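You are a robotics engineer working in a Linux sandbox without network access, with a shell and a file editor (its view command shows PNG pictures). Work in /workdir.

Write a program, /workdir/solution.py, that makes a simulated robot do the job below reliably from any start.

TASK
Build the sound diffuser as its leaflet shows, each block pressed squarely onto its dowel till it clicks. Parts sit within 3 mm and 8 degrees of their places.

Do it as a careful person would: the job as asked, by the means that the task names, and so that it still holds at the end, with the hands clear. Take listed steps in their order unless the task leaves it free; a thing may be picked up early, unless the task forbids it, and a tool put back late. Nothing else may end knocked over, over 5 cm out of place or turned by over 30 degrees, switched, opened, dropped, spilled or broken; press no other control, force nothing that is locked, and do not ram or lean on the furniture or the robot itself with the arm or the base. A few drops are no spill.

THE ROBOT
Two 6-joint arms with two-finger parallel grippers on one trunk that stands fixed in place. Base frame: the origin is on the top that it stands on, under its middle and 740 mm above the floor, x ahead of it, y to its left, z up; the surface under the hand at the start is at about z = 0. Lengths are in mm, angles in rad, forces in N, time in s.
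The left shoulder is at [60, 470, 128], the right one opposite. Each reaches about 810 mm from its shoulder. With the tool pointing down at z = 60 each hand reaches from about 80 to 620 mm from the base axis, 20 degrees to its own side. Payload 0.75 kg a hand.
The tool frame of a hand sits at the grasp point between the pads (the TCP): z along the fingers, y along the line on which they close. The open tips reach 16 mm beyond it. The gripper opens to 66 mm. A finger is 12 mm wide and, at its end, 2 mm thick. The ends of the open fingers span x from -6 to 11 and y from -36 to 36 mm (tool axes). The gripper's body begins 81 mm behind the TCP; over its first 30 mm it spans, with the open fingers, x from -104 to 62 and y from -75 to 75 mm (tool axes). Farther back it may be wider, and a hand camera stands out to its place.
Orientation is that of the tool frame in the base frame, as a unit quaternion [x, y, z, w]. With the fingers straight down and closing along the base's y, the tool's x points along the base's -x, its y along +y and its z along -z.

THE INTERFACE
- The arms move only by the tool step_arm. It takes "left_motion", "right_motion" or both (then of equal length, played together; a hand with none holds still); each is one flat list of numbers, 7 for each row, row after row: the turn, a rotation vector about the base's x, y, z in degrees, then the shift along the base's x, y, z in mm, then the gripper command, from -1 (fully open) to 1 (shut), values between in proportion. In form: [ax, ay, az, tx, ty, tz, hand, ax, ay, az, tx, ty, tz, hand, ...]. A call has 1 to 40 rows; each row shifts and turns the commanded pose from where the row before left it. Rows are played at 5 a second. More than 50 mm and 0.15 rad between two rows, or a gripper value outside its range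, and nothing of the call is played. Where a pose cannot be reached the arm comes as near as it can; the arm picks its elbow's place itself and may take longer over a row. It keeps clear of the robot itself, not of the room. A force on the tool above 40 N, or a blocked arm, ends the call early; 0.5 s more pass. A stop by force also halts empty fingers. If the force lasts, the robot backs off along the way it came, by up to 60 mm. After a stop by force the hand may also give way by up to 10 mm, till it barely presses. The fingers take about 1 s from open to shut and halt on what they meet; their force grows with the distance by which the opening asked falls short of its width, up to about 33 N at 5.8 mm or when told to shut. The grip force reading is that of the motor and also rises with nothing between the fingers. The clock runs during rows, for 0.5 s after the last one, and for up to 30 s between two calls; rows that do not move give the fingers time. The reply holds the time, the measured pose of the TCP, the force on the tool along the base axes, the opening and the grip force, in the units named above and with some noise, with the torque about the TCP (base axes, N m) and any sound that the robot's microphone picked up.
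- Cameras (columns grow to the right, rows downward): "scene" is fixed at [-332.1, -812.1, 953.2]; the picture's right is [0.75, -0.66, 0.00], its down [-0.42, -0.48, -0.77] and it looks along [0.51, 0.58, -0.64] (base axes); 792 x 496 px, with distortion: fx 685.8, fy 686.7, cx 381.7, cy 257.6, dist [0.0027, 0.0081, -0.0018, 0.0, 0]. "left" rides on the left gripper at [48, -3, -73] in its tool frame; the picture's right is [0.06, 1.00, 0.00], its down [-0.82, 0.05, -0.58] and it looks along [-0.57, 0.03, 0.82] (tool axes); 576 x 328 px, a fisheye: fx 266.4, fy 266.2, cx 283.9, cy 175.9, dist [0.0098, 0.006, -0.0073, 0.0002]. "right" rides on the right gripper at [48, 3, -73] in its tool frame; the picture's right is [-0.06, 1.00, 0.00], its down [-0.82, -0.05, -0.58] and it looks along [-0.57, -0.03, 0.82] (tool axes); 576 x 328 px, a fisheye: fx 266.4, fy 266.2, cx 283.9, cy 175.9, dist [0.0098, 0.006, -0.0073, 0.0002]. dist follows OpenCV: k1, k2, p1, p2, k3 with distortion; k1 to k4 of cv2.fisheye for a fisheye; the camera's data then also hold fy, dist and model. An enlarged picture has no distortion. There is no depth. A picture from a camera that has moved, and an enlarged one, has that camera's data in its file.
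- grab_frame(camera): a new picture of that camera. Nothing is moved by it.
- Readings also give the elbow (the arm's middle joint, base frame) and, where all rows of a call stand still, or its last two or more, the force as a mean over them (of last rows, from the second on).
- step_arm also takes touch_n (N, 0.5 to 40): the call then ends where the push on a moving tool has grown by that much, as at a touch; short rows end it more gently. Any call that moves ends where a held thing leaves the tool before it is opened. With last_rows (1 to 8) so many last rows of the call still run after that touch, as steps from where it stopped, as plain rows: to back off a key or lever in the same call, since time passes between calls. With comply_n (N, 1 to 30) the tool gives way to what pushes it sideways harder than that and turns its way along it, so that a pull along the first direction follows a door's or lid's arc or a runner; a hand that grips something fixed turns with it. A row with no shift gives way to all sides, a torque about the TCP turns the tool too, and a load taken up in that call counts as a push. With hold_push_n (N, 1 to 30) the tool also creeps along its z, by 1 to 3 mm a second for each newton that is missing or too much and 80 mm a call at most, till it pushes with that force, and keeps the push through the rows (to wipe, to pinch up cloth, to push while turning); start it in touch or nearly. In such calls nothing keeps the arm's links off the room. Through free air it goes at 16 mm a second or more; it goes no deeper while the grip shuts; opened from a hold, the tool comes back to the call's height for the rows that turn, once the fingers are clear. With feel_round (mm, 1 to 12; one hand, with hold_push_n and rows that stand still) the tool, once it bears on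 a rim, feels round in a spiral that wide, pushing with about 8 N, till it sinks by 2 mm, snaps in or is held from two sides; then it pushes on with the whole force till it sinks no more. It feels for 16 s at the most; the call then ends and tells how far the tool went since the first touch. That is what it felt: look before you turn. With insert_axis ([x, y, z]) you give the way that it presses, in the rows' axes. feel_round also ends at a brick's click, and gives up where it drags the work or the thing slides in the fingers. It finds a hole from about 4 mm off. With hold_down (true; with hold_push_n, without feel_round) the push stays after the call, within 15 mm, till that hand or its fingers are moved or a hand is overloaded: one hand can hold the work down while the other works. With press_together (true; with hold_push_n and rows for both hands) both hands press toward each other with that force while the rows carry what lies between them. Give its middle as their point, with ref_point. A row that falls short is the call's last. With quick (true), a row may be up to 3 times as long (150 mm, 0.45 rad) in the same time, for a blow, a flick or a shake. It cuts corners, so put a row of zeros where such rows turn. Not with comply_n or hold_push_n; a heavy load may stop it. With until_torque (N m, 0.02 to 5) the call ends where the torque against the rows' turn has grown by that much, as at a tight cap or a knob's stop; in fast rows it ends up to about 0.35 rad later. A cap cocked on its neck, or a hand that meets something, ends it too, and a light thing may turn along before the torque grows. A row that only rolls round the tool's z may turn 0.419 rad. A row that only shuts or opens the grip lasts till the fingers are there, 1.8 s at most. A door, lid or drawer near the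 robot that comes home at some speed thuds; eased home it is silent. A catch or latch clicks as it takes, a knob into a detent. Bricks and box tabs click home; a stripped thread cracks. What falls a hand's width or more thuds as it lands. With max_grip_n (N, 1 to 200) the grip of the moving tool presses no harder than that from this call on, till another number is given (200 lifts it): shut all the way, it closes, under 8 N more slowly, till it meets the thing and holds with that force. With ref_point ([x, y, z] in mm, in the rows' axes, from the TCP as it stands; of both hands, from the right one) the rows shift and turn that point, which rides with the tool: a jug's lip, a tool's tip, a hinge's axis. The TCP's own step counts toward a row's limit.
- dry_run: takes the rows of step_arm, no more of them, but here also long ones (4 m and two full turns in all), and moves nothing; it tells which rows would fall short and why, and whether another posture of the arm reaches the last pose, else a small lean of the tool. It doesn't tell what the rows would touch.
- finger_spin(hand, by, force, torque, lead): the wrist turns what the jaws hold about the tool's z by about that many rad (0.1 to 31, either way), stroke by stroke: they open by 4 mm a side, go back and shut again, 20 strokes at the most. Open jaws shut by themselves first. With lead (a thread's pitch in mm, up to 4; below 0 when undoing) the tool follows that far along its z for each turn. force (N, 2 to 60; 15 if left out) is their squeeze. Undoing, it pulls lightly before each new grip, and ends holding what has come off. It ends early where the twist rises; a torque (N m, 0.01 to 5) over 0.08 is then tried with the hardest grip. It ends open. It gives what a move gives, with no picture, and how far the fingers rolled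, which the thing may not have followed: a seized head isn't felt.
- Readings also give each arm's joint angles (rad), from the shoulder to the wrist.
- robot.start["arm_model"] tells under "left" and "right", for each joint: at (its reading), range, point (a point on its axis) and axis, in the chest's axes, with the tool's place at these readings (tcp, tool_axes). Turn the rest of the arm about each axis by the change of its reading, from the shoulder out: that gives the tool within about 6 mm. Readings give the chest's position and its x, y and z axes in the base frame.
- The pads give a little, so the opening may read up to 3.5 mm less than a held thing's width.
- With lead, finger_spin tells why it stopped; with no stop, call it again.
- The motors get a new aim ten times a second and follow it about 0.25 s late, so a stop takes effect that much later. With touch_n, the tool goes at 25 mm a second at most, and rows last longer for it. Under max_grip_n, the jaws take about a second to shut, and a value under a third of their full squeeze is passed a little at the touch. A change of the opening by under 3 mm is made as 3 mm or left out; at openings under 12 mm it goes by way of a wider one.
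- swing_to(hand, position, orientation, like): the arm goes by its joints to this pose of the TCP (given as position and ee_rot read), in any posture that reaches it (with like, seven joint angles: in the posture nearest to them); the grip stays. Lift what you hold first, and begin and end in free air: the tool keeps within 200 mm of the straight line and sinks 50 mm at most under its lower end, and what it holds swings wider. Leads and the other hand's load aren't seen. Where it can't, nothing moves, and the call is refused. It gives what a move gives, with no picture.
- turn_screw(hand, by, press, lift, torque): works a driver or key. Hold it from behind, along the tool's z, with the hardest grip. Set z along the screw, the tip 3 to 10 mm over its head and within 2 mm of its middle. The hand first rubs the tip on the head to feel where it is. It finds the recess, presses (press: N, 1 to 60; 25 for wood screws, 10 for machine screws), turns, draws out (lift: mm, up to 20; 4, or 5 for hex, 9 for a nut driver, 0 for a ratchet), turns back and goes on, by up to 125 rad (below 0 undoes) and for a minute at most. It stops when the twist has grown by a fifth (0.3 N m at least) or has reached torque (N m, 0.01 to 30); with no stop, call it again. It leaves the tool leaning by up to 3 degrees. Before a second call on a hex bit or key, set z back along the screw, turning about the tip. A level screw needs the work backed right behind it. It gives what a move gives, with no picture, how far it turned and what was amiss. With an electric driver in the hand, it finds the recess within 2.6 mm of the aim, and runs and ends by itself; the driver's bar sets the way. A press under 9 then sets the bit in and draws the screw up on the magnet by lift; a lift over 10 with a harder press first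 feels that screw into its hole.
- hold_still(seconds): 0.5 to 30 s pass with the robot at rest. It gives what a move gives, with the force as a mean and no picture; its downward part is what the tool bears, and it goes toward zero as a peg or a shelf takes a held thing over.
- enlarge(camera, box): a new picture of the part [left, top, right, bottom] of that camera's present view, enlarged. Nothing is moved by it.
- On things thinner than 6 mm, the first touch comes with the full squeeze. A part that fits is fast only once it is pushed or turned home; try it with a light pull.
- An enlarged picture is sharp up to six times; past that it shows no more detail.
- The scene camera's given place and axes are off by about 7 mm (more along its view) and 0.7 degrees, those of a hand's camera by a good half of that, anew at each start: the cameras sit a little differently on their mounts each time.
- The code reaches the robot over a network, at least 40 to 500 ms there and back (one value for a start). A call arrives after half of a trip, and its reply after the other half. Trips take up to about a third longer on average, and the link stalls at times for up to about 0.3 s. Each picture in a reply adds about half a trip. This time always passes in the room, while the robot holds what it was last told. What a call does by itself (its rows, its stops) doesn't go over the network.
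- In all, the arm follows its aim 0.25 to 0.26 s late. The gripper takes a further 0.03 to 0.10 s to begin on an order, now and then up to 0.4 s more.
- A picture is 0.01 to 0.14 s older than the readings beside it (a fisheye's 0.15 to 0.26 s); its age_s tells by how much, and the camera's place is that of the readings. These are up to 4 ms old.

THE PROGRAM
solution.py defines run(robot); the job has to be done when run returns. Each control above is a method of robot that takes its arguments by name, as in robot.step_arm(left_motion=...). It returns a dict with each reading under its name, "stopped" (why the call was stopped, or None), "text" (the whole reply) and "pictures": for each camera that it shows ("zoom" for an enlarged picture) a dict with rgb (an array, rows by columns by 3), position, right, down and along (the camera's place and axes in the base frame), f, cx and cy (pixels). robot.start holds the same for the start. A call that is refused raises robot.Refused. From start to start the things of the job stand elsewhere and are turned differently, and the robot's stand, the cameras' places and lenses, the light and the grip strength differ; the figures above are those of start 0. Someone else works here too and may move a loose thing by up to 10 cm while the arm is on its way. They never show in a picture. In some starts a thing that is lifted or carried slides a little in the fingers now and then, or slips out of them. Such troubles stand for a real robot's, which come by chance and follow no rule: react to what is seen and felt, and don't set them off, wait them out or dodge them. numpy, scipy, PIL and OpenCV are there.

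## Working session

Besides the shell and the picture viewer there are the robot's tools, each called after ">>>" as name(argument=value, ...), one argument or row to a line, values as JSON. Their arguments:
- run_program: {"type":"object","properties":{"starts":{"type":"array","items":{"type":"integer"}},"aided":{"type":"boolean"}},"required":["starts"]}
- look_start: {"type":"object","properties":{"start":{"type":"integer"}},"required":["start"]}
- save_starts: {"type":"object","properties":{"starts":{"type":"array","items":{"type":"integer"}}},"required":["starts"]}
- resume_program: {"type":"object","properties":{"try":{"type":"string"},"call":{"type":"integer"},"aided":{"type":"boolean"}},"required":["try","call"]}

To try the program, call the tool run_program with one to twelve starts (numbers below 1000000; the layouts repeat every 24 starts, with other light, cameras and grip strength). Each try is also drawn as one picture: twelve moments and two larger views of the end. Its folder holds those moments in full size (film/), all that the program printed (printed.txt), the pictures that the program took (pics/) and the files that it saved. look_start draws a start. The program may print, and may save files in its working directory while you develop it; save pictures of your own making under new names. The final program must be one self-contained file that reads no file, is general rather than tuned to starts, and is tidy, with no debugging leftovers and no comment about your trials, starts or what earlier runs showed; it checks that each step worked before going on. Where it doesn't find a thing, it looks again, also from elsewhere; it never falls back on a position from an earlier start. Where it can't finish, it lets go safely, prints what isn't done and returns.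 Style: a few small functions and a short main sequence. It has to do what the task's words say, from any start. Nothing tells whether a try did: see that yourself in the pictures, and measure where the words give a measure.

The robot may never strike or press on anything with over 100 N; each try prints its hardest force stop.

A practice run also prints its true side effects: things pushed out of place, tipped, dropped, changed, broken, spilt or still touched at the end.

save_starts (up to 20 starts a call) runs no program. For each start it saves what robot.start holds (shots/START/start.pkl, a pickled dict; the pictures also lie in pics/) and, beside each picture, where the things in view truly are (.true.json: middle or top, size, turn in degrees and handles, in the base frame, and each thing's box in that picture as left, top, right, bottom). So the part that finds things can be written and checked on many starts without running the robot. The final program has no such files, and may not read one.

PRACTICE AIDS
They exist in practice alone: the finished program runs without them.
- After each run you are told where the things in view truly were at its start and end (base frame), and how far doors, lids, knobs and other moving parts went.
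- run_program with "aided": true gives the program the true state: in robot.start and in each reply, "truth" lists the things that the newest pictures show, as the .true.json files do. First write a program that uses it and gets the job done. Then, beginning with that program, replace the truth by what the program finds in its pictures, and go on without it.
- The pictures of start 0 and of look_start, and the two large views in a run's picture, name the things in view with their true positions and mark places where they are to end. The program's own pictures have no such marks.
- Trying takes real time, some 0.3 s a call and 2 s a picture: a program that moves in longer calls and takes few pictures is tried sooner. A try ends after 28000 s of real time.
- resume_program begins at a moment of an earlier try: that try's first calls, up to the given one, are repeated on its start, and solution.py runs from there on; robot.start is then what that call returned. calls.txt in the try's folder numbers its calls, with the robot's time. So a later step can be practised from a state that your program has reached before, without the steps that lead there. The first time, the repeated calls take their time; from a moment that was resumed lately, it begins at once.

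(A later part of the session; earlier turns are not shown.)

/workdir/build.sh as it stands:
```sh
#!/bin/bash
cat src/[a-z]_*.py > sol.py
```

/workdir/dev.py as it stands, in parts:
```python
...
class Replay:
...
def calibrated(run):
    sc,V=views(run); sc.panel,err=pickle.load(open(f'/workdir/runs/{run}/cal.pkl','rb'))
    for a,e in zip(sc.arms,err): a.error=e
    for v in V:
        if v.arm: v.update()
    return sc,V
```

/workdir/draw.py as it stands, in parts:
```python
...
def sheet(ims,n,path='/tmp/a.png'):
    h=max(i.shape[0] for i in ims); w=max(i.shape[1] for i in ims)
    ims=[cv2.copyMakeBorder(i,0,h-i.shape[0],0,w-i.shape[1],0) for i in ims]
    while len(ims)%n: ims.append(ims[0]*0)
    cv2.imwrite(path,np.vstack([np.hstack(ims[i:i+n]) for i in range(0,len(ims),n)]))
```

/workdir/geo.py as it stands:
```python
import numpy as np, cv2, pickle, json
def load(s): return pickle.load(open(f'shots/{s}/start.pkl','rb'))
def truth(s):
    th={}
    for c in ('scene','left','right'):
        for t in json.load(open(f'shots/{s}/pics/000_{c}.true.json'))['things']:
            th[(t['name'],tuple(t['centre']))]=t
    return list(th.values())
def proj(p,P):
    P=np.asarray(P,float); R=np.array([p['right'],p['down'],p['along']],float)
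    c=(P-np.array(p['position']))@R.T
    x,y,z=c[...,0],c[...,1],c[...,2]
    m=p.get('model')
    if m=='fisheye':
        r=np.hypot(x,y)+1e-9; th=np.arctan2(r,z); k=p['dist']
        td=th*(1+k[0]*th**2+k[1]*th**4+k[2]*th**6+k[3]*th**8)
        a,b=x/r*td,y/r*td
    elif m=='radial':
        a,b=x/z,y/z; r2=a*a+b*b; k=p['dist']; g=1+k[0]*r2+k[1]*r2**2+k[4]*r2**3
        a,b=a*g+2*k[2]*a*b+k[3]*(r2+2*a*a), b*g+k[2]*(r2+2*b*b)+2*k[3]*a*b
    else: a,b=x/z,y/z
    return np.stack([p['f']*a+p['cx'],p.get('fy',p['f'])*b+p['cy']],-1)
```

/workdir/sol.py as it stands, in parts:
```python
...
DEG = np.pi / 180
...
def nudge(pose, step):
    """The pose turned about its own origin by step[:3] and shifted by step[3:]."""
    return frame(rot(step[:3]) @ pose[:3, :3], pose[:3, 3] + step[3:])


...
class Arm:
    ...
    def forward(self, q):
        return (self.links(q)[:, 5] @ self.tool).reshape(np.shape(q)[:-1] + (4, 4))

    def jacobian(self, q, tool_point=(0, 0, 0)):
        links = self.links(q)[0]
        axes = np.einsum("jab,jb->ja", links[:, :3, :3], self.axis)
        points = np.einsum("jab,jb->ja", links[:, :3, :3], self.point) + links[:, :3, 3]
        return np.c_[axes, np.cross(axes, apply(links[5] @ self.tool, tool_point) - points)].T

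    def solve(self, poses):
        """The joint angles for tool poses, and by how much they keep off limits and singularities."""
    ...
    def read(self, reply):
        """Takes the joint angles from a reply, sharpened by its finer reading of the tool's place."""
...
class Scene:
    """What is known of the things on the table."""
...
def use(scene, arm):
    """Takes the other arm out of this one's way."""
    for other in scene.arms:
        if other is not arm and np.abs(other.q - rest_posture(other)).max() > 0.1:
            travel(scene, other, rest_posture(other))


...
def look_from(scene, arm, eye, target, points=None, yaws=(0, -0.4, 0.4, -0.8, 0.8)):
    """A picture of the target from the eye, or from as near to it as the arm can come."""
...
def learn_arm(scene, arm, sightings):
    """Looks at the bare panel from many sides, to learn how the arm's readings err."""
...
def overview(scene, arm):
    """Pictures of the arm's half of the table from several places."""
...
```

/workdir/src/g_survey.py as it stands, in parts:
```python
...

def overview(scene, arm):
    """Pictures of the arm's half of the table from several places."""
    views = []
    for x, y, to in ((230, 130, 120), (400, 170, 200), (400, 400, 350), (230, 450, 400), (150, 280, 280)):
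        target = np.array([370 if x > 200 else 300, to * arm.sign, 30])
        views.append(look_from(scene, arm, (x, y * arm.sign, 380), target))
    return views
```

>>> run_program(
  starts=[12],
  aided=true,
)

```text
start 12: the program ran to its end; ended at 268 s after 149 calls; force stops 3, the hardest at 41 N; side effects: none; picture: runs/012_start12/film.png
truly, at the start (base frame, mm): diffuser panel middle [375.0, 20.0, 25.0], turned -90.0 degrees; red diffuser block middle [512.0, 376.0, 31.0], turned -8.0 degrees; yellow diffuser block middle [315.0, -311.0, 34.0], turned 107.0 degrees; black diffuser block middle [367.0, 239.0, 31.0], turned 82.0 degrees; white diffuser block middle [244.0, 197.0, 24.0], turned 20.0 degrees; teal diffuser block middle [434.0, -163.0, 31.0], turned -17.0 degrees; white diffuser block middle [279.0, 383.0, 24.0], turned 122.0 degrees; black diffuser block middle [508.0, -185.0, 31.0], turned 15.0 degrees; teal diffuser block middle [433.0, 203.0, 31.0], turned 162.0 degrees; red diffuser block middle [475.0, -350.0, 31.0], turned -84.0 degrees; yellow diffuser block middle [442.0, -238.0, 34.0], turned 91.0 degrees; teal diffuser block middle [313.0, -388.0, 31.0], turned -107.0 degrees; white diffuser block middle [246.0, 263.0, 24.0], turned 4.0 degrees; yellow diffuser block middle [335.0, -191.0, 34.0], turned 22.0 degrees; black diffuser block middle [499.0, 197.0, 31.0], turned 47.0 degrees; red diffuser block middle [390.0, 389.0, 31.0], turned 155.0 degrees
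truly, at the end (base frame, mm): diffuser panel middle [374.0, 20.0, 25.0], turned -90.0 degrees; red diffuser block middle [512.0, 376.0, 31.0], turned -8.0 degrees; yellow diffuser block middle [315.0, -311.0, 34.0], turned 107.0 degrees; black diffuser block middle [367.0, 239.0, 31.0], turned 80.0 degrees; white diffuser block middle [382.0, 113.0, 42.0], turned 0.0 degrees; teal diffuser block middle [434.0, -163.0, 31.0], turned -18.0 degrees; white diffuser block middle [428.0, 113.0, 42.0], turned 90.0 degrees; black diffuser block middle [508.0, -185.0, 31.0], turned 15.0 degrees; teal diffuser block middle [433.0, 203.0, 31.0], turned 162.0 degrees; red diffuser block middle [475.0, -350.0, 31.0], turned -81.0 degrees; yellow diffuser block middle [442.0, -238.0, 34.0], turned 91.0 degrees; teal diffuser block middle [313.0, -388.0, 31.0], turned -106.0 degrees; white diffuser block middle [336.0, 66.0, 42.0], turned 2.0 degrees; yellow diffuser block middle [335.0, -191.0, 34.0], turned 22.0 degrees; black diffuser block middle [499.0, 197.0, 31.0], turned 55.0 degrees; red diffuser block middle [390.0, 389.0, 31.0], turned 155.0 degrees
```

```bash
cd /workdir && cut -c1-330 runs/012_start12/out.txt | sed 's/  */ /g'
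```

```text
fit p 0.7653174004851651 [-10.6 -4.5 -0.7]
settle 0.732893760083016
25 grip 66.1 hole [ -85.6 -139.5 -33.3] tilt [ 0.3 -0. ] F [ 0.4 -2.5 5.6] gap 43.1 
held 0.6435179376894375 [ 0.1 0.5 -0.2 -0.6 0.1 -0.8]
29 12 73.5 hole [ 2.8 1.4 13.7] tilt [-0.6 -0.4] F [ 0.6 -1. 3.5] gap 43.1 
30 9 74.7 hole [0.4 0.5 9. ] tilt [-0.2 0.1] F [ 0.4 -0.8 2.8] gap 43.1 
31 6 76.0 hole [-1.8 -1. 5.9] tilt [0.3 0.3] F [ 0.6 -0.8 2.9] gap 43.1 
32 4 77.2 hole [-0.6 0.2 5.2] tilt [-0. -0.] F [1.5 0.2 3.4] gap 43.1 
33 2.5 78.4 hole [-0.7 0.7 2.1] tilt [ 0.1 -0.1] F [ 0.4 -1.3 2.9] gap 43.1 
34 0 79.7 hole [ 0.5 -0.1 -0.6] tilt [-0.2 0. ] F [1.4 0.1 3.3] gap 43.1 
35 -2 80.9 hole [-0.3 -0. -1.6] tilt [ 0.1 -0.1] F [0.6 0.5 3.6] gap 43.1 
36 -5 82.2 hole [ 0.2 0.4 -4.7] tilt [ 0.1 -0.1] F [ 0.1 -0.4 2. ] gap 43.1 
37 -9 83.4 hole [ 0.1 0.4 -9. ] tilt [-0.3 -0.1] F [-1.6 1.2 2.4] gap 43.1 
38 -12 84.6 hole [ 0.3 0.4 -11.8] tilt [ 0.1 -0.2] F [-5.6 6.8 0.6] gap 43.1 
39 press 5 86.5 hole [ 0.4 0.5 -13.4] tilt [0.3 0. ] F [-4.7 6.2 4.1] gap 43.1 
40 press 10 88.4 hole [ 0.3 0.4 -13.6] tilt [0.3 0. ] F [ 3.1 -2.9 10.2] gap 43.1 
41 press 15 90.2 hole [ 0.4 0.4 -13.8] tilt [0.2 0.1] F [-1.7 2.8 12.7] gap 43.1 
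42 press 20 92.1 hole [ 0.4 0.4 -14.9] tilt [0.2 0.2] F [ 3.2 -2.2 19.6] gap 43.1 ['heard: snap']
43 press 25 93.9 hole [ 0.5 0.4 -15. ] tilt [0.1 0.1] F [-1.3 2.7 21. ] gap 43.1 
44 press 30 95.7 hole [ 0.5 0.3 -15.2] tilt [0.1 0.2] F [ 1.5 0.7 26.1] gap 43.1 
45 relax 97.6 hole [ 0.1 0.4 -15. ] tilt [0.2 0. ] F [ 5.4 -4.2 0. ] gap 43.1 
46 open 99.0 hole [ 0.4 -0.8 -14.9] tilt [0.3 0.1] F [ 4.8 -4.4 -0.7] gap 56.1 
54 touch 110.5 hole [-0. 1.1 5. ] tilt [ 0.1 -0. ] F [ 0.9 -0.6 3.3] gap 0.0 
55 press 10 112.4 hole [0. 0.8 4.2] tilt [-0.1 0.1] F [-1.9 0.2 13.2] gap 0.0 
56 press 20 114.2 hole [0.1 0.8 4.1] tilt [-0.2 0.2] F [ 1.5 -3.7 23.1] gap 0.0 
57 press 25 116.0 hole [0. 0.8 4. ] tilt [-0.2 0.2] F [-3.9 3.7 25.8] gap 0.0 
58 press 30 117.9 hole [0. 0.8 4. ] tilt [-0.2 0.2] F [-5.3 5.9 28.1] gap 0.0 
59 press 35 119.8 hole [0.1 0.7 3.8] tilt [-0.2 0.2] F [ 0.5 -1.4 38. ] gap 0.0 
60 press 40 121.4 hole [0.1 0.9 4.4] tilt [-0.2 0.2] F [ 3.7 -4.6 3.3] gap 0.0 ['stops so far: 1, the hardest at 40 N', 'stopped in row 4 (left hand): the force on the tool passed its limit at 40 N (the readings are from after the stop); the commanded pose is now the measured one']
62 open 124.9 hole [ 0.9 1.7 35.7] tilt [-0.3 0.1] F [ 1.2 -2. -4.1] gap 59.6 ['stops so far: 1, the hardest at 40 N']
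fit f 0.6858463488682809 [-9.9 -4.4 -0.8]
settle 0.7362136151621694
72 grip 139.8 hole [-196.2 -91.4 -31.1] tilt [-0.3 -0.3] F [ 2.7 -3.8 -0.2] gap 43.1 ['stops so far: 1, the hardest at 40 N']
held 0.5560161018612391 [-0.2 0.1 0.4 -0.3 0. 1.8]
76 12 147.7 hole [ 6. -0.2 16.2] tilt [-0.4 -0.1] F [ 1.5 -0.2 2.6] gap 43.1 ['stops so far: 1, the hardest at 40 N']
77 9 148.9 hole [ 3.5 -0.7 6.6] tilt [-0.2 -0.3] F [ 0.1 -2.6 2.6] gap 43.1 ['stops so far: 1, the hardest at 40 N']
78 6 150.2 hole [-0. -0.6 5.3] tilt [0.5 0.1] F [-6.4 9.3 -1.3] gap 43.1 ['stops so far: 1, the hardest at 40 N']
79 4 151.4 hole [3.4 0.1 3.4] tilt [-0.1 0.2] F [-5.6 10.1 -1.7] gap 43.1 ['stops so far: 1, the hardest at 40 N']
80 2.5 152.6 hole [3.1 1.3 2. ] tilt [-0.2 -0.3] F [ 6.3 -8.6 -2.1] gap 43.1 ['stops so far: 1, the hardest at 40 N']
81 feel 161.7 hole [ 0.9 -0.4 -9.3] tilt [-2.2 -1.6] F [ 5.3 -7.1 4. ] gap 43.1 ['the left tool went since the first touch: [-2.5, 3.5, -7.6]', 'stops so far: 1, the hardest at 40 N', 'stopped in row 3 (left hand): it sank and bears again, or is held from two sides; the commanded pose is now the measured one']
82 open 163.1 hole [ 0.9 0.2 -9.3] tilt [-2.2 -1.6] F [ 1.3 -1.1 0.5] gap 56.1 ['stops so far: 1, the hardest at 40 N']
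90 touch 174.4 hole [3.1 2. 3.5] tilt [-0.1 -0.1] F [ 2.5 -1.2 4.7] gap 0.0 ['stops so far: 1, the hardest at 40 N']
91 press 10 176.3 hole [3.5 1.8 2.9] tilt [-0.2 -0.2] F [ 4.2 -3.9 14.7] gap 0.0 ['stops so far: 1, the hardest at 40 N']
92 press 20 178.1 hole [2.8 2.2 2.2] tilt [ 0. -0.4] F [-1.2 3.7 19.6] gap 0.0 ['heard: snap', 'stops so far: 1, the hardest at 40 N']
93 press 25 179.9 hole [2.9 2.2 2.1] tilt [ 0. -0.4] F [ 4.7 -5.3 26.5] gap 0.0 ['stops so far: 1, the hardest at 40 N']
94 press 30 181.8 hole [2.8 2. 2. ] tilt [ 0. -0.3] F [ 5.4 -4.7 33.1] gap 0.0 ['stops so far: 1, the hardest at 40 N']
95 press 35 183.6 hole [2.9 2. 2. ] tilt [ 0. -0.3] F [-2.1 5.6 33.3] gap 0.0 ['stops so far: 1, the hardest at 40 N']
96 press 40 185.2 hole [2.8 2.4 2.4] tilt [ 0. -0.4] F [0.8 0.6 0.7] gap 0.1 ['stops so far: 2, the hardest at 41 N', 'stopped in row 5 (left hand): the force on the tool passed its limit at 41 N (the readings are from after the stop); the commanded pose is now the measured one']
98 open 188.7 hole [ 3.1 2.2 33.4] tilt [-0. -0.3] F [ 2.1 -3.3 -4. ] gap 59.6 ['stops so far: 2, the hardest at 41 N']
fit p 0.672444089976936 [-8.2 -4.7 -0.7]
settle 0.9533679106159614
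111 grip 208.4 hole [-271.8 -150.8 -33. ] tilt [-0. -0.2] F [ 2.4 -1.1 3.9] gap 43.1 ['stops so far: 2, the hardest at 41 N']
held 0.6083195567592988 [-0.1 0. 0. -1.3 -0. -0.4]
115 12 216.8 hole [ 3.1 1.5 14.3] tilt [-0.4 -0.4] F [ 0.9 -0.3 3.5] gap 43.1 ['stops so far: 2, the hardest at 41 N']
116 9 218.1 hole [ 0. -0. 8.1] tilt [0.1 0.1] F [-1.6 -0.2 1.6] gap 43.1 ['stops so far: 2, the hardest at 41 N']
117 6 219.3 hole [-0.6 -0. 5.4] tilt [0.2 0. ] F [ 8.8 -10.6 -1. ] gap 43.1 ['stops so far: 2, the hardest at 41 N']
118 4 220.6 hole [-0.2 -1. 4.3] tilt [0. 0.4] F [-1.3 0.6 1.7] gap 43.1 ['stops so far: 2, the hardest at 41 N']
119 2.5 221.8 hole [0.1 1.8 2.6] tilt [-0. -0.4] F [ 2.1 -1. 3.9] gap 43.1 ['stops so far: 2, the hardest at 41 N']
120 0 223.0 hole [ 0.3 0.5 -0.3] tilt [-0.2 -0.2] F [ 2.2 -1.5 2.5] gap 43.1 ['stops so far: 2, the hardest at 41 N']
121 -2 224.2 hole [-0.3 -1.2 -2.5] tilt [0. 0.3] F [-1. 1.9 2.1] gap 43.1 ['stops so far: 2, the hardest at 41 N']
122 -5 225.5 hole [ 0.6 0.4 -4.1] tilt [-0.1 -0. ] F [ 0.3 -0.2 3.9] gap 43.1 ['stops so far: 2, the hardest at 41 N']
123 -9 226.7 hole [ 0.3 0.4 -9.5] tilt [ 0. -0.] F [ 1.6 -0.2 2.3] gap 43.1 ['stops so far: 2, the hardest at 41 N']
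124 -12 228.0 hole [ 0.3 0.5 -12.5] tilt [ 0. -0.1] F [-3. 4.3 2.1] gap 43.1 ['stops so far: 2, the hardest at 41 N']
125 press 5 229.8 hole [ 0.3 0.2 -14.7] tilt [ 0. -0.1] F [ 7.6 -4.5 7.7] gap 43.1 ['stops so far: 2, the hardest at 41 N']
126 press 10 231.6 hole [ 0.4 0.3 -14.8] tilt [-0. -0.1] F [-1. 3.2 10.3] gap 43.1 ['stops so far: 2, the hardest at 41 N']
127 press 15 233.5 hole [ 0.3 0.2 -15. ] tilt [-0. -0.1] F [-1.8 3. 13.6] gap 43.1 ['stops so far: 2, the hardest at 41 N']
128 press 20 235.3 hole [ 0.4 0.2 -15. ] tilt [-0. -0.1] F [ 3.4 -2. 19.8] gap 43.1 ['stops so far: 2, the hardest at 41 N']
129 press 25 237.1 hole [ 0.4 0. -15.1] tilt [-0. -0.1] F [ 0.1 0.9 22.5] gap 43.1 ['stops so far: 2, the hardest at 41 N']
130 press 30 239.0 hole [ 0.4 -0.1 -16.6] tilt [-0.1 -0.1] F [ 6.1 -4.7 26.9] gap 43.3 ['stops so far: 2, the hardest at 41 N']
131 relax 240.8 hole [ -0.3 -1. -15.9] tilt [0.2 0.2] F [0.2 2.3 2.1] gap 43.1 ['stops so far: 2, the hardest at 41 N']
132 open 242.2 hole [ -0.4 -1.1 -16.2] tilt [0.2 0.1] F [0. 1.7 2.2] gap 56.1 ['stops so far: 2, the hardest at 41 N']
139 touch 252.1 hole [-0.1 0.5 6.5] tilt [-0.1 -0.4] F [ 0.5 -0.9 2.8] gap 0.0 ['stops so far: 2, the hardest at 41 N']
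140 press 10 253.9 hole [0.2 0.7 5.7] tilt [-0.2 -0.1] F [-5.5 4.6 12.1] gap 0.0 ['stops so far: 2, the hardest at 41 N']
141 press 20 255.8 hole [0.1 0.6 5.5] tilt [-0.3 -0.1] F [-2.6 2.5 20.1] gap 0.0 ['stops so far: 2, the hardest at 41 N']
142 press 25 257.6 hole [0.3 0.6 5.4] tilt [-0.3 -0.1] F [-1.8 1.7 25.3] gap 0.0 ['stops so far: 2, the hardest at 41 N']
143 press 30 259.5 hole [0.4 0.5 5.4] tilt [-0.4 -0.1] F [ 7.2 -7.4 36.2] gap 0.0 ['stops so far: 2, the hardest at 41 N']
144 press 35 261.2 hole [-0.9 1.3 6. ] tilt [-0.5 -0.2] F [-0.6 0.2 0.6] gap 0.0 ['stops so far: 3, the hardest at 41 N', 'stopped in row 5 (left hand): the force on the tool passed its limit at 40 N (the readings are from after the stop); the commanded pose is now the measured one']
146 open 264.5 hole [ 0.4 0.2 40. ] tilt [-0.2 -0.2] F [-0.7 1. -4.5] gap 60.2 ['stops so far: 3, the hardest at 41 N']
```

```bash
cd /workdir
cat > k4.py <<'E'
import sys; sys.path.insert(0,'/workdir')
from sol import *; import dev
np.set_printoptions(suppress=True,linewidth=200,precision=1)
rows=[]
for run in ('010_start7','011_start7','012_start12'):
    R=dev.Replay(run); sc=Scene(R); a=sc.arms[1]; lastdir=np.zeros(6); 
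    for i,(n,k,r) in enumerate(R.L[1:],1):
        if n=='step_arm' and 'left_motion' in k:
            M=np.reshape(k['left_motion'],(-1,7)); q0=a.motors; cmd=a.forward(q0)
            for row in M: cmd=nudge(cmd,np.r_[row[:3]*DEG,row[3:6]])
            dc=a.solve(cmd)[0]-q0; a.read(r); dq=a.motors-q0
            free=abs(r['left_ft_force'][2])<5.5
            small=len(M)==2 and np.abs(M[:,:6]).sum()>0 and free
            J=a.jacobian(a.motors); tau=J.T@np.r_[r['left_ft_torque'],np.array(r['left_ft_force'])/1000]
            if small and not (run[2]=='1' and i>78): rows.append(np.r_[dc*1e3,dq*1e3,lastdir,tau,i])
            lastdir=np.where(np.abs(dq)>6e-4,np.sign(dq),lastdir)
rows=np.array(rows); print(len(rows))
for j in range(6):
    dc,dq,ld,tau=rows[:,j],rows[:,6+j],rows[:,12+j],rows[:,18+j]
    mv=np.abs(dq)>.6; same=mv&(np.sign(dq)==ld); flip=mv&~same
    f=lambda m:(m.sum(),np.round(np.mean(((dc-dq)*np.sign(dq))[m]),1),np.round(np.std(((dc-dq)*np.sign(dq))[m]),1))
    print(j,'same',f(same),'flip',f(flip),'still',(~mv).sum(),'tau+',np.round([tau[mv&(dq>0)].mean(),tau[mv&(dq>0)].std(),tau[mv&(dq<0)].mean(),tau[mv&(dq<0)].std()],2).tolist())
for r in rows[-45:]: print(int(r[-1]),r[[0,6]],r[[1,7,19]],r[[2,8,20]],r[[4,10,22]])
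E
python3 k4.py
```

```text
107
0 same (np.int64(24), np.float64(-1.4), np.float64(2.1)) flip (np.int64(33), np.float64(6.7), np.float64(4.9)) still 50 tau+ [-0.32, 0.23, 0.25, 0.27]
1 same (np.int64(47), np.float64(-0.3), np.float64(5.5)) flip (np.int64(38), np.float64(11.9), np.float64(9.7)) still 22 tau+ [-0.56, 1.13, 0.45, 0.74]
2 same (np.int64(52), np.float64(-2.4), np.float64(4.5)) flip (np.int64(23), np.float64(3.2), np.float64(5.8)) still 32 tau+ [-1.43, 1.53, 2.27, 1.49]
3 same (np.int64(27), np.float64(-2.8), np.float64(2.2)) flip (np.int64(53), np.float64(-0.2), np.float64(2.6)) still 27 tau+ [-0.03, 0.15, -0.02, 0.18]
4 same (np.int64(47), np.float64(-2.6), np.float64(4.5)) flip (np.int64(55), np.float64(0.7), np.float64(5.0)) still 5 tau+ [0.08, 1.75, -0.42, 1.26]
5 same (np.int64(27), np.float64(-3.5), np.float64(2.6)) flip (np.int64(42), np.float64(1.8), np.float64(4.0)) still 38 tau+ [-0.07, 0.06, 0.07, 0.04]
77 [ 0.7 -0.2] [ 8.6 12.   1.6] [-2.3 -4.2  4.2] [-5.5 10.1  2.8]
23 [-1.5 -1.5] [-36.4 -21.6   0.4] [12.5 15.7 -1.9] [ -4.8 -10.7  -1.4]
30 [-0.8 -2.5] [ 4.9  5.5 -1.3] [ 8.2  7.  -1. ] [ 0.5 -0.7 -0.1]
31 [11.3  0.1] [ 2.6  1.  -1.3] [ 6.3  9.3 -1. ] [-7.2 -1.8 -0.1]
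32 [1.6 0.2] [ 3.5  0.8 -1.6] [ 0.6  1.  -1.1] [-11.1  -9.3  -0.1]
33 [1.4 0.5] [ 4.4  5.2 -1.3] [ 2.1  2.  -1.1] [-5.9 -5.9 -0.1]
34 [0.8 0.5] [ 2.   2.  -1.5] [ 4.2  6.2 -1.1] [ -6.9 -11.   -0. ]
35 [0.3 0.8] [ 2.2  1.  -1.7] [ 1.3  2.1 -1. ] [-1.4 -1.1  0. ]
36 [-10.1   0.2] [ 4.8  5.4 -0.9] [ 3.7  1.5 -0.6] [-8.3 -7.1  0. ]
37 [-0.7 -2.4] [ 4.1  1.  -1.1] [ 8.4 13.6 -0.2] [-12.2 -19.9   0.3]
38 [11.3  2.9] [6.6 6.8 0.3] [-7.6 -1.6  2.5] [-0.3 -1.4  1.7]
49 [ 0.3 -0.1] [30.5  0.9 -2. ] [ 6.3  9.4 -1.3] [-25.9 -36.9  -0. ]
50 [ 0.3 -0.4] [6.4 7.7 0.8] [-13.2  -0.9   3.4] [19.7 19.3  2.2]
51 [10.6  3.9] [-23.2  -0.    1.9] [-4.4 -7.5  0.7] [-10.1  -4.2  -0.2]
52 [-12.7  -2.3] [-0.7 -1.5  0.5] [ 8.5  0.4 -1.8] [-0.6 -4.5 -1.7]
53 [-0.9 -0.1] [ 0.4 -0.  -0.2] [ 1.7 -0.  -3. ] [ 8.8  2.5 -2.3]
69 [-3.9 -5.8] [-25.  -11.3  -0.1] [ 4.6  8.7 -2.4] [-12.8 -18.4  -1.4]
71 [1.6 0.2] [-30.2  -9.1   0.7] [ 4.   0.4 -1.1] [ 7.3 12.6 -0.9]
77 [-12.7   0.1] [ 2.7  0.9 -1.3] [20.5 31.4 -1.3] [-16.4 -32.3  -0.3]
78 [-3.2 -3.8] [3.8 2.4 1.1] [-11.5   0.4   3.4] [12.3 11.5  2.1]
79 [10.3 -0.4] [3.6 8.1 1.5] [-1.9 -7.   3.7] [-14.6  -7.9   2.3]
80 [1.1 0.6] [-24.5  -2.5   0.4] [16.   8.7 -2.5] [ -6.4 -12.7  -2.2]
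85 [0.8 0.2] [-23.   -0.3   1.2] [ -9.1 -15.9   0.6] [ 0.7  7.  -0. ]
86 [0.6 0.1] [ 0.  -0.3 -0.3] [11.5  0.2 -2. ] [-10.6 -11.   -1.5]
87 [0.5 0.3] [ 0.2 -0.4 -0.3] [ 5.  15.9 -3.2] [10.1 -2.  -2.4]
88 [0.2 3.3] [-0.7  0.2  2. ] [-16.9 -14.1   1. ] [ 7.  15.8 -0. ]
89 [-12.7  -6.5] [ 0.6 -0.7  0.6] [ 9.3  0.2 -0.2] [-13.3 -10.4  -0.4]
105 [-15.7 -10. ] [-30.3 -18.7  -0.2] [ 2.3  5.4 -2. ] [-6.7 -6.8 -1.2]
106 [13.8  3.1] [30.6 15.3  0.1] [-10.5   0.8   0.9] [ 0.6 -3.5  0.6]
107 [0.9 2.6] [-27.4 -13.2   0.8] [-3.8 -1.6  0.7] [ 9.1  8.4 -0.3]
108 [-11.4  -0.8] [28.8 17.4  0.7] [-2.9 -3.5  2.6] [-9.6 -6.5  1.2]
109 [-0.8  0.4] [-31.5 -18.6  -0. ] [ 8.2 -0.4 -1.7] [ 7.   2.4 -1. ]
116 [-11.5  -2. ] [ 1.2  4.  -0.8] [16.3 14.  -0.3] [-6.9 -4.7  0.1]
117 [ 0.  -0.2] [-22.4   0.5  -0.1] [ 9.6  8.3 -3.2] [-11.2  -8.9  -2.6]
118 [ 0.1 -0.6] [23.2  1.2 -0.7] [ 1.   1.7 -0. ] [-6.2 -0.8  0.4]
119 [10.4  0.3] [ 0.8  1.  -2. ] [ 4.8  4.3 -1.6] [-10.5 -15.7  -0.3]
120 [ 0.4 -0. ] [ 2.1  0.7 -1.3] [ 5.2  8.4 -1.3] [-1.6 -7.8 -0.4]
121 [0.5 0.2] [ 3.2  3.4 -1. ] [ 0.4  1.9 -0.1] [5.7 3.2 0.3]
122 [ 0.3 -0.2] [ 2.8  2.6 -2. ] [ 3.5  1.  -1.2] [-15.5 -10.   -0. ]
123 [0.5 0.3] [ 4.4  6.4 -1.2] [ 9.   7.  -0.9] [-11.1 -11.3  -0.2]
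124 [0.1 0.3] [ 1.   2.9 -0.7] [7.1 5.3 0.8] [-7.9 -8.8  1. ]
135 [-0.9 -3.1] [25.8  1.3 -1.5] [16.6  8.7 -1. ] [-23.2 -26.4  -0.1]
136 [12.   1.8] [ 0.8  4.4 -1.1] [ 5.8  6.8 -1.1] [11.3 10.1 -0.4]
137 [0.5 2.3] [-26.1  -1.9   0.7] [-6.1  2.  -1.8] [-9.7 -8.9 -1.9]
138 [-11.3  -0.5] [-2.2 -3.7  1.1] [-2.3 -0.  -1.5] [ 9.6  5.4 -1.8]
```

```bash
cd /workdir && python3 - <<'E'
import geo,numpy as np
for s in range(24):
    T=geo.truth(s); B=[t for t in T if 'block' in t['name']]
    odd=[(t['name'][0],t['tilt'],[int(c) for c in t['centre']]) for t in B if t['tilt'] not in (0,90) or t['foot_top_z'][0]<8]
    print(s,len(B),'lying',sum(t['tilt']>60 for t in B),'maxx',max(t['centre'][0] for t in B),odd)
E
cat > solution.py <<'E'
import sys; sys.path.insert(0,'/workdir')
from sol import *; import dev,pickle,draw
def run(robot):
    robot=dev.Rec(robot); sc=Scene(robot); S=[]
    for arm in sc.arms:
        use(sc,arm); learn_arm(sc,arm,S); overview(sc,arm)
    pickle.dump((sc.panel,[a.error for a in sc.arms]),open('cal.pkl','wb'))
E
```

```text
0 15 lying 7 maxx 502.0 []
1 15 lying 9 maxx 510.0 [('t', 88, [315, -510, 29])]
2 15 lying 8 maxx 498.0 []
3 15 lying 7 maxx 514.0 [('w', 14, [460, 357, 20])]
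4 15 lying 6 maxx 466.0 [('y', 18, [466, -360, 30])]
5 15 lying 6 maxx 508.0 []
6 15 lying 8 maxx 501.0 []
7 15 lying 7 maxx 499.0 []
8 15 lying 8 maxx 506.0 []
9 15 lying 8 maxx 508.0 [('r', 90, [499, 410, 27])]
10 15 lying 7 maxx 459.0 []
11 15 lying 8 maxx 506.0 []
12 15 lying 9 maxx 512.0 []
13 15 lying 6 maxx 511.0 []
14 15 lying 6 maxx 495.0 []
15 15 lying 6 maxx 503.0 [('b', 90, [503, 344, 28])]
16 15 lying 6 maxx 488.0 []
17 15 lying 9 maxx 510.0 []
18 15 lying 7 maxx 514.0 []
19 15 lying 5 maxx 489.0 []
20 15 lying 7 maxx 509.0 [('r', 90, [493, 405, 28])]
21 15 lying 9 maxx 505.0 []
22 15 lying 5 maxx 502.0 []
23 15 lying 8 maxx 512.0 [('r', 85, [348, -412, 30])]
```

```bash
cd /workdir && python3 - <<'E'
import sys; sys.path.insert(0,'/workdir')
from sol import *; import dev,draw
sc,V=dev.calibrated('008_start1')
O=[v for v in V if v.arm and v.f<360][-11:]
print([(v.call,round(v.f)) for v in V])
draw.sheet([draw.img(v,.8,.66) for v in V[9:14]+V[-5:]],5)
E
```

```text
[(3, 345), (5, 456), (7, 452), (9, 332), (11, 593), (13, 435), (16, 428), (18, 620), (20, 350), (23, 345), (25, 345), (27, 345), (29, 345), (31, 345), (34, 460), (36, 456), (38, 502), (40, 476), (43, 446), (45, 355), (47, 423), (49, 414), (52, 345), (54, 345), (56, 345), (58, 345), (60, 345)]
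```

View /tmp/a.png

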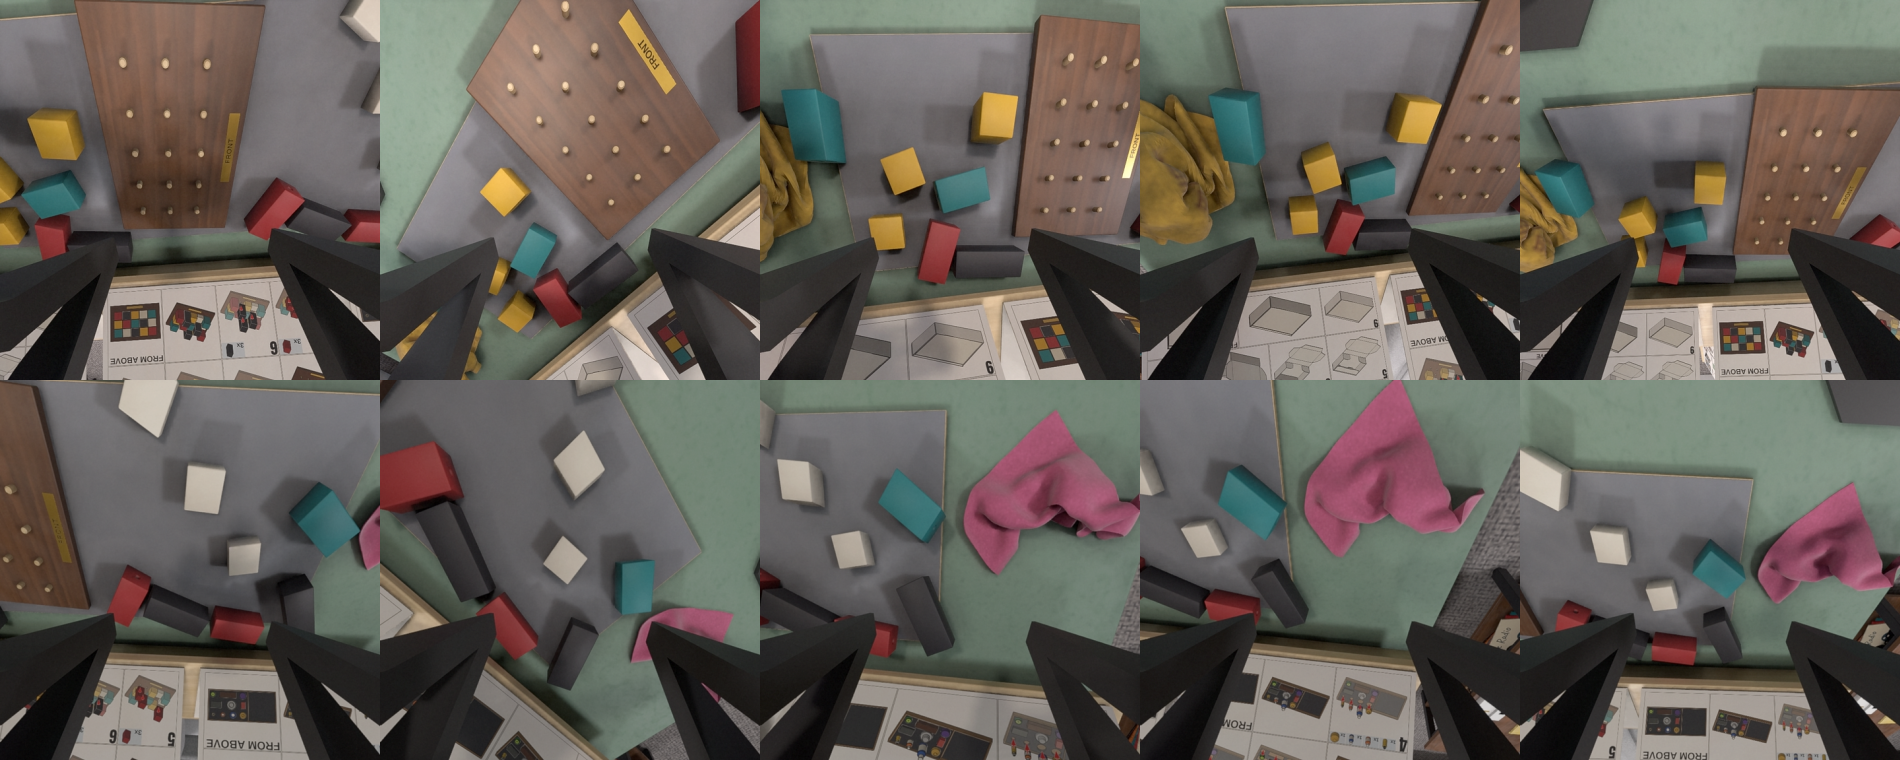

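```bash
cd /workdir && python3 - <<'E'
s=open('src/g_survey.py').read()
a=s.index('def overview')
s=s[:a]+'''def overview(scene, arm):
    """Pictures of the arm's half of the table from several places."""
    views = []
    for x, y, to in ((220, 120, 150), (380, 160, 220), (410, 330, 330), (340, 480, 380), (200, 430, 380), (150, 260, 260)):
        views.append(look_from(scene, arm, (x, y * arm.sign, 380), (330 + x / 4, to * arm.sign, 30)))
    return views
'''
open('src/g_survey.py','w').write(s)
E
./build.sh
```

```text
(no output)
```

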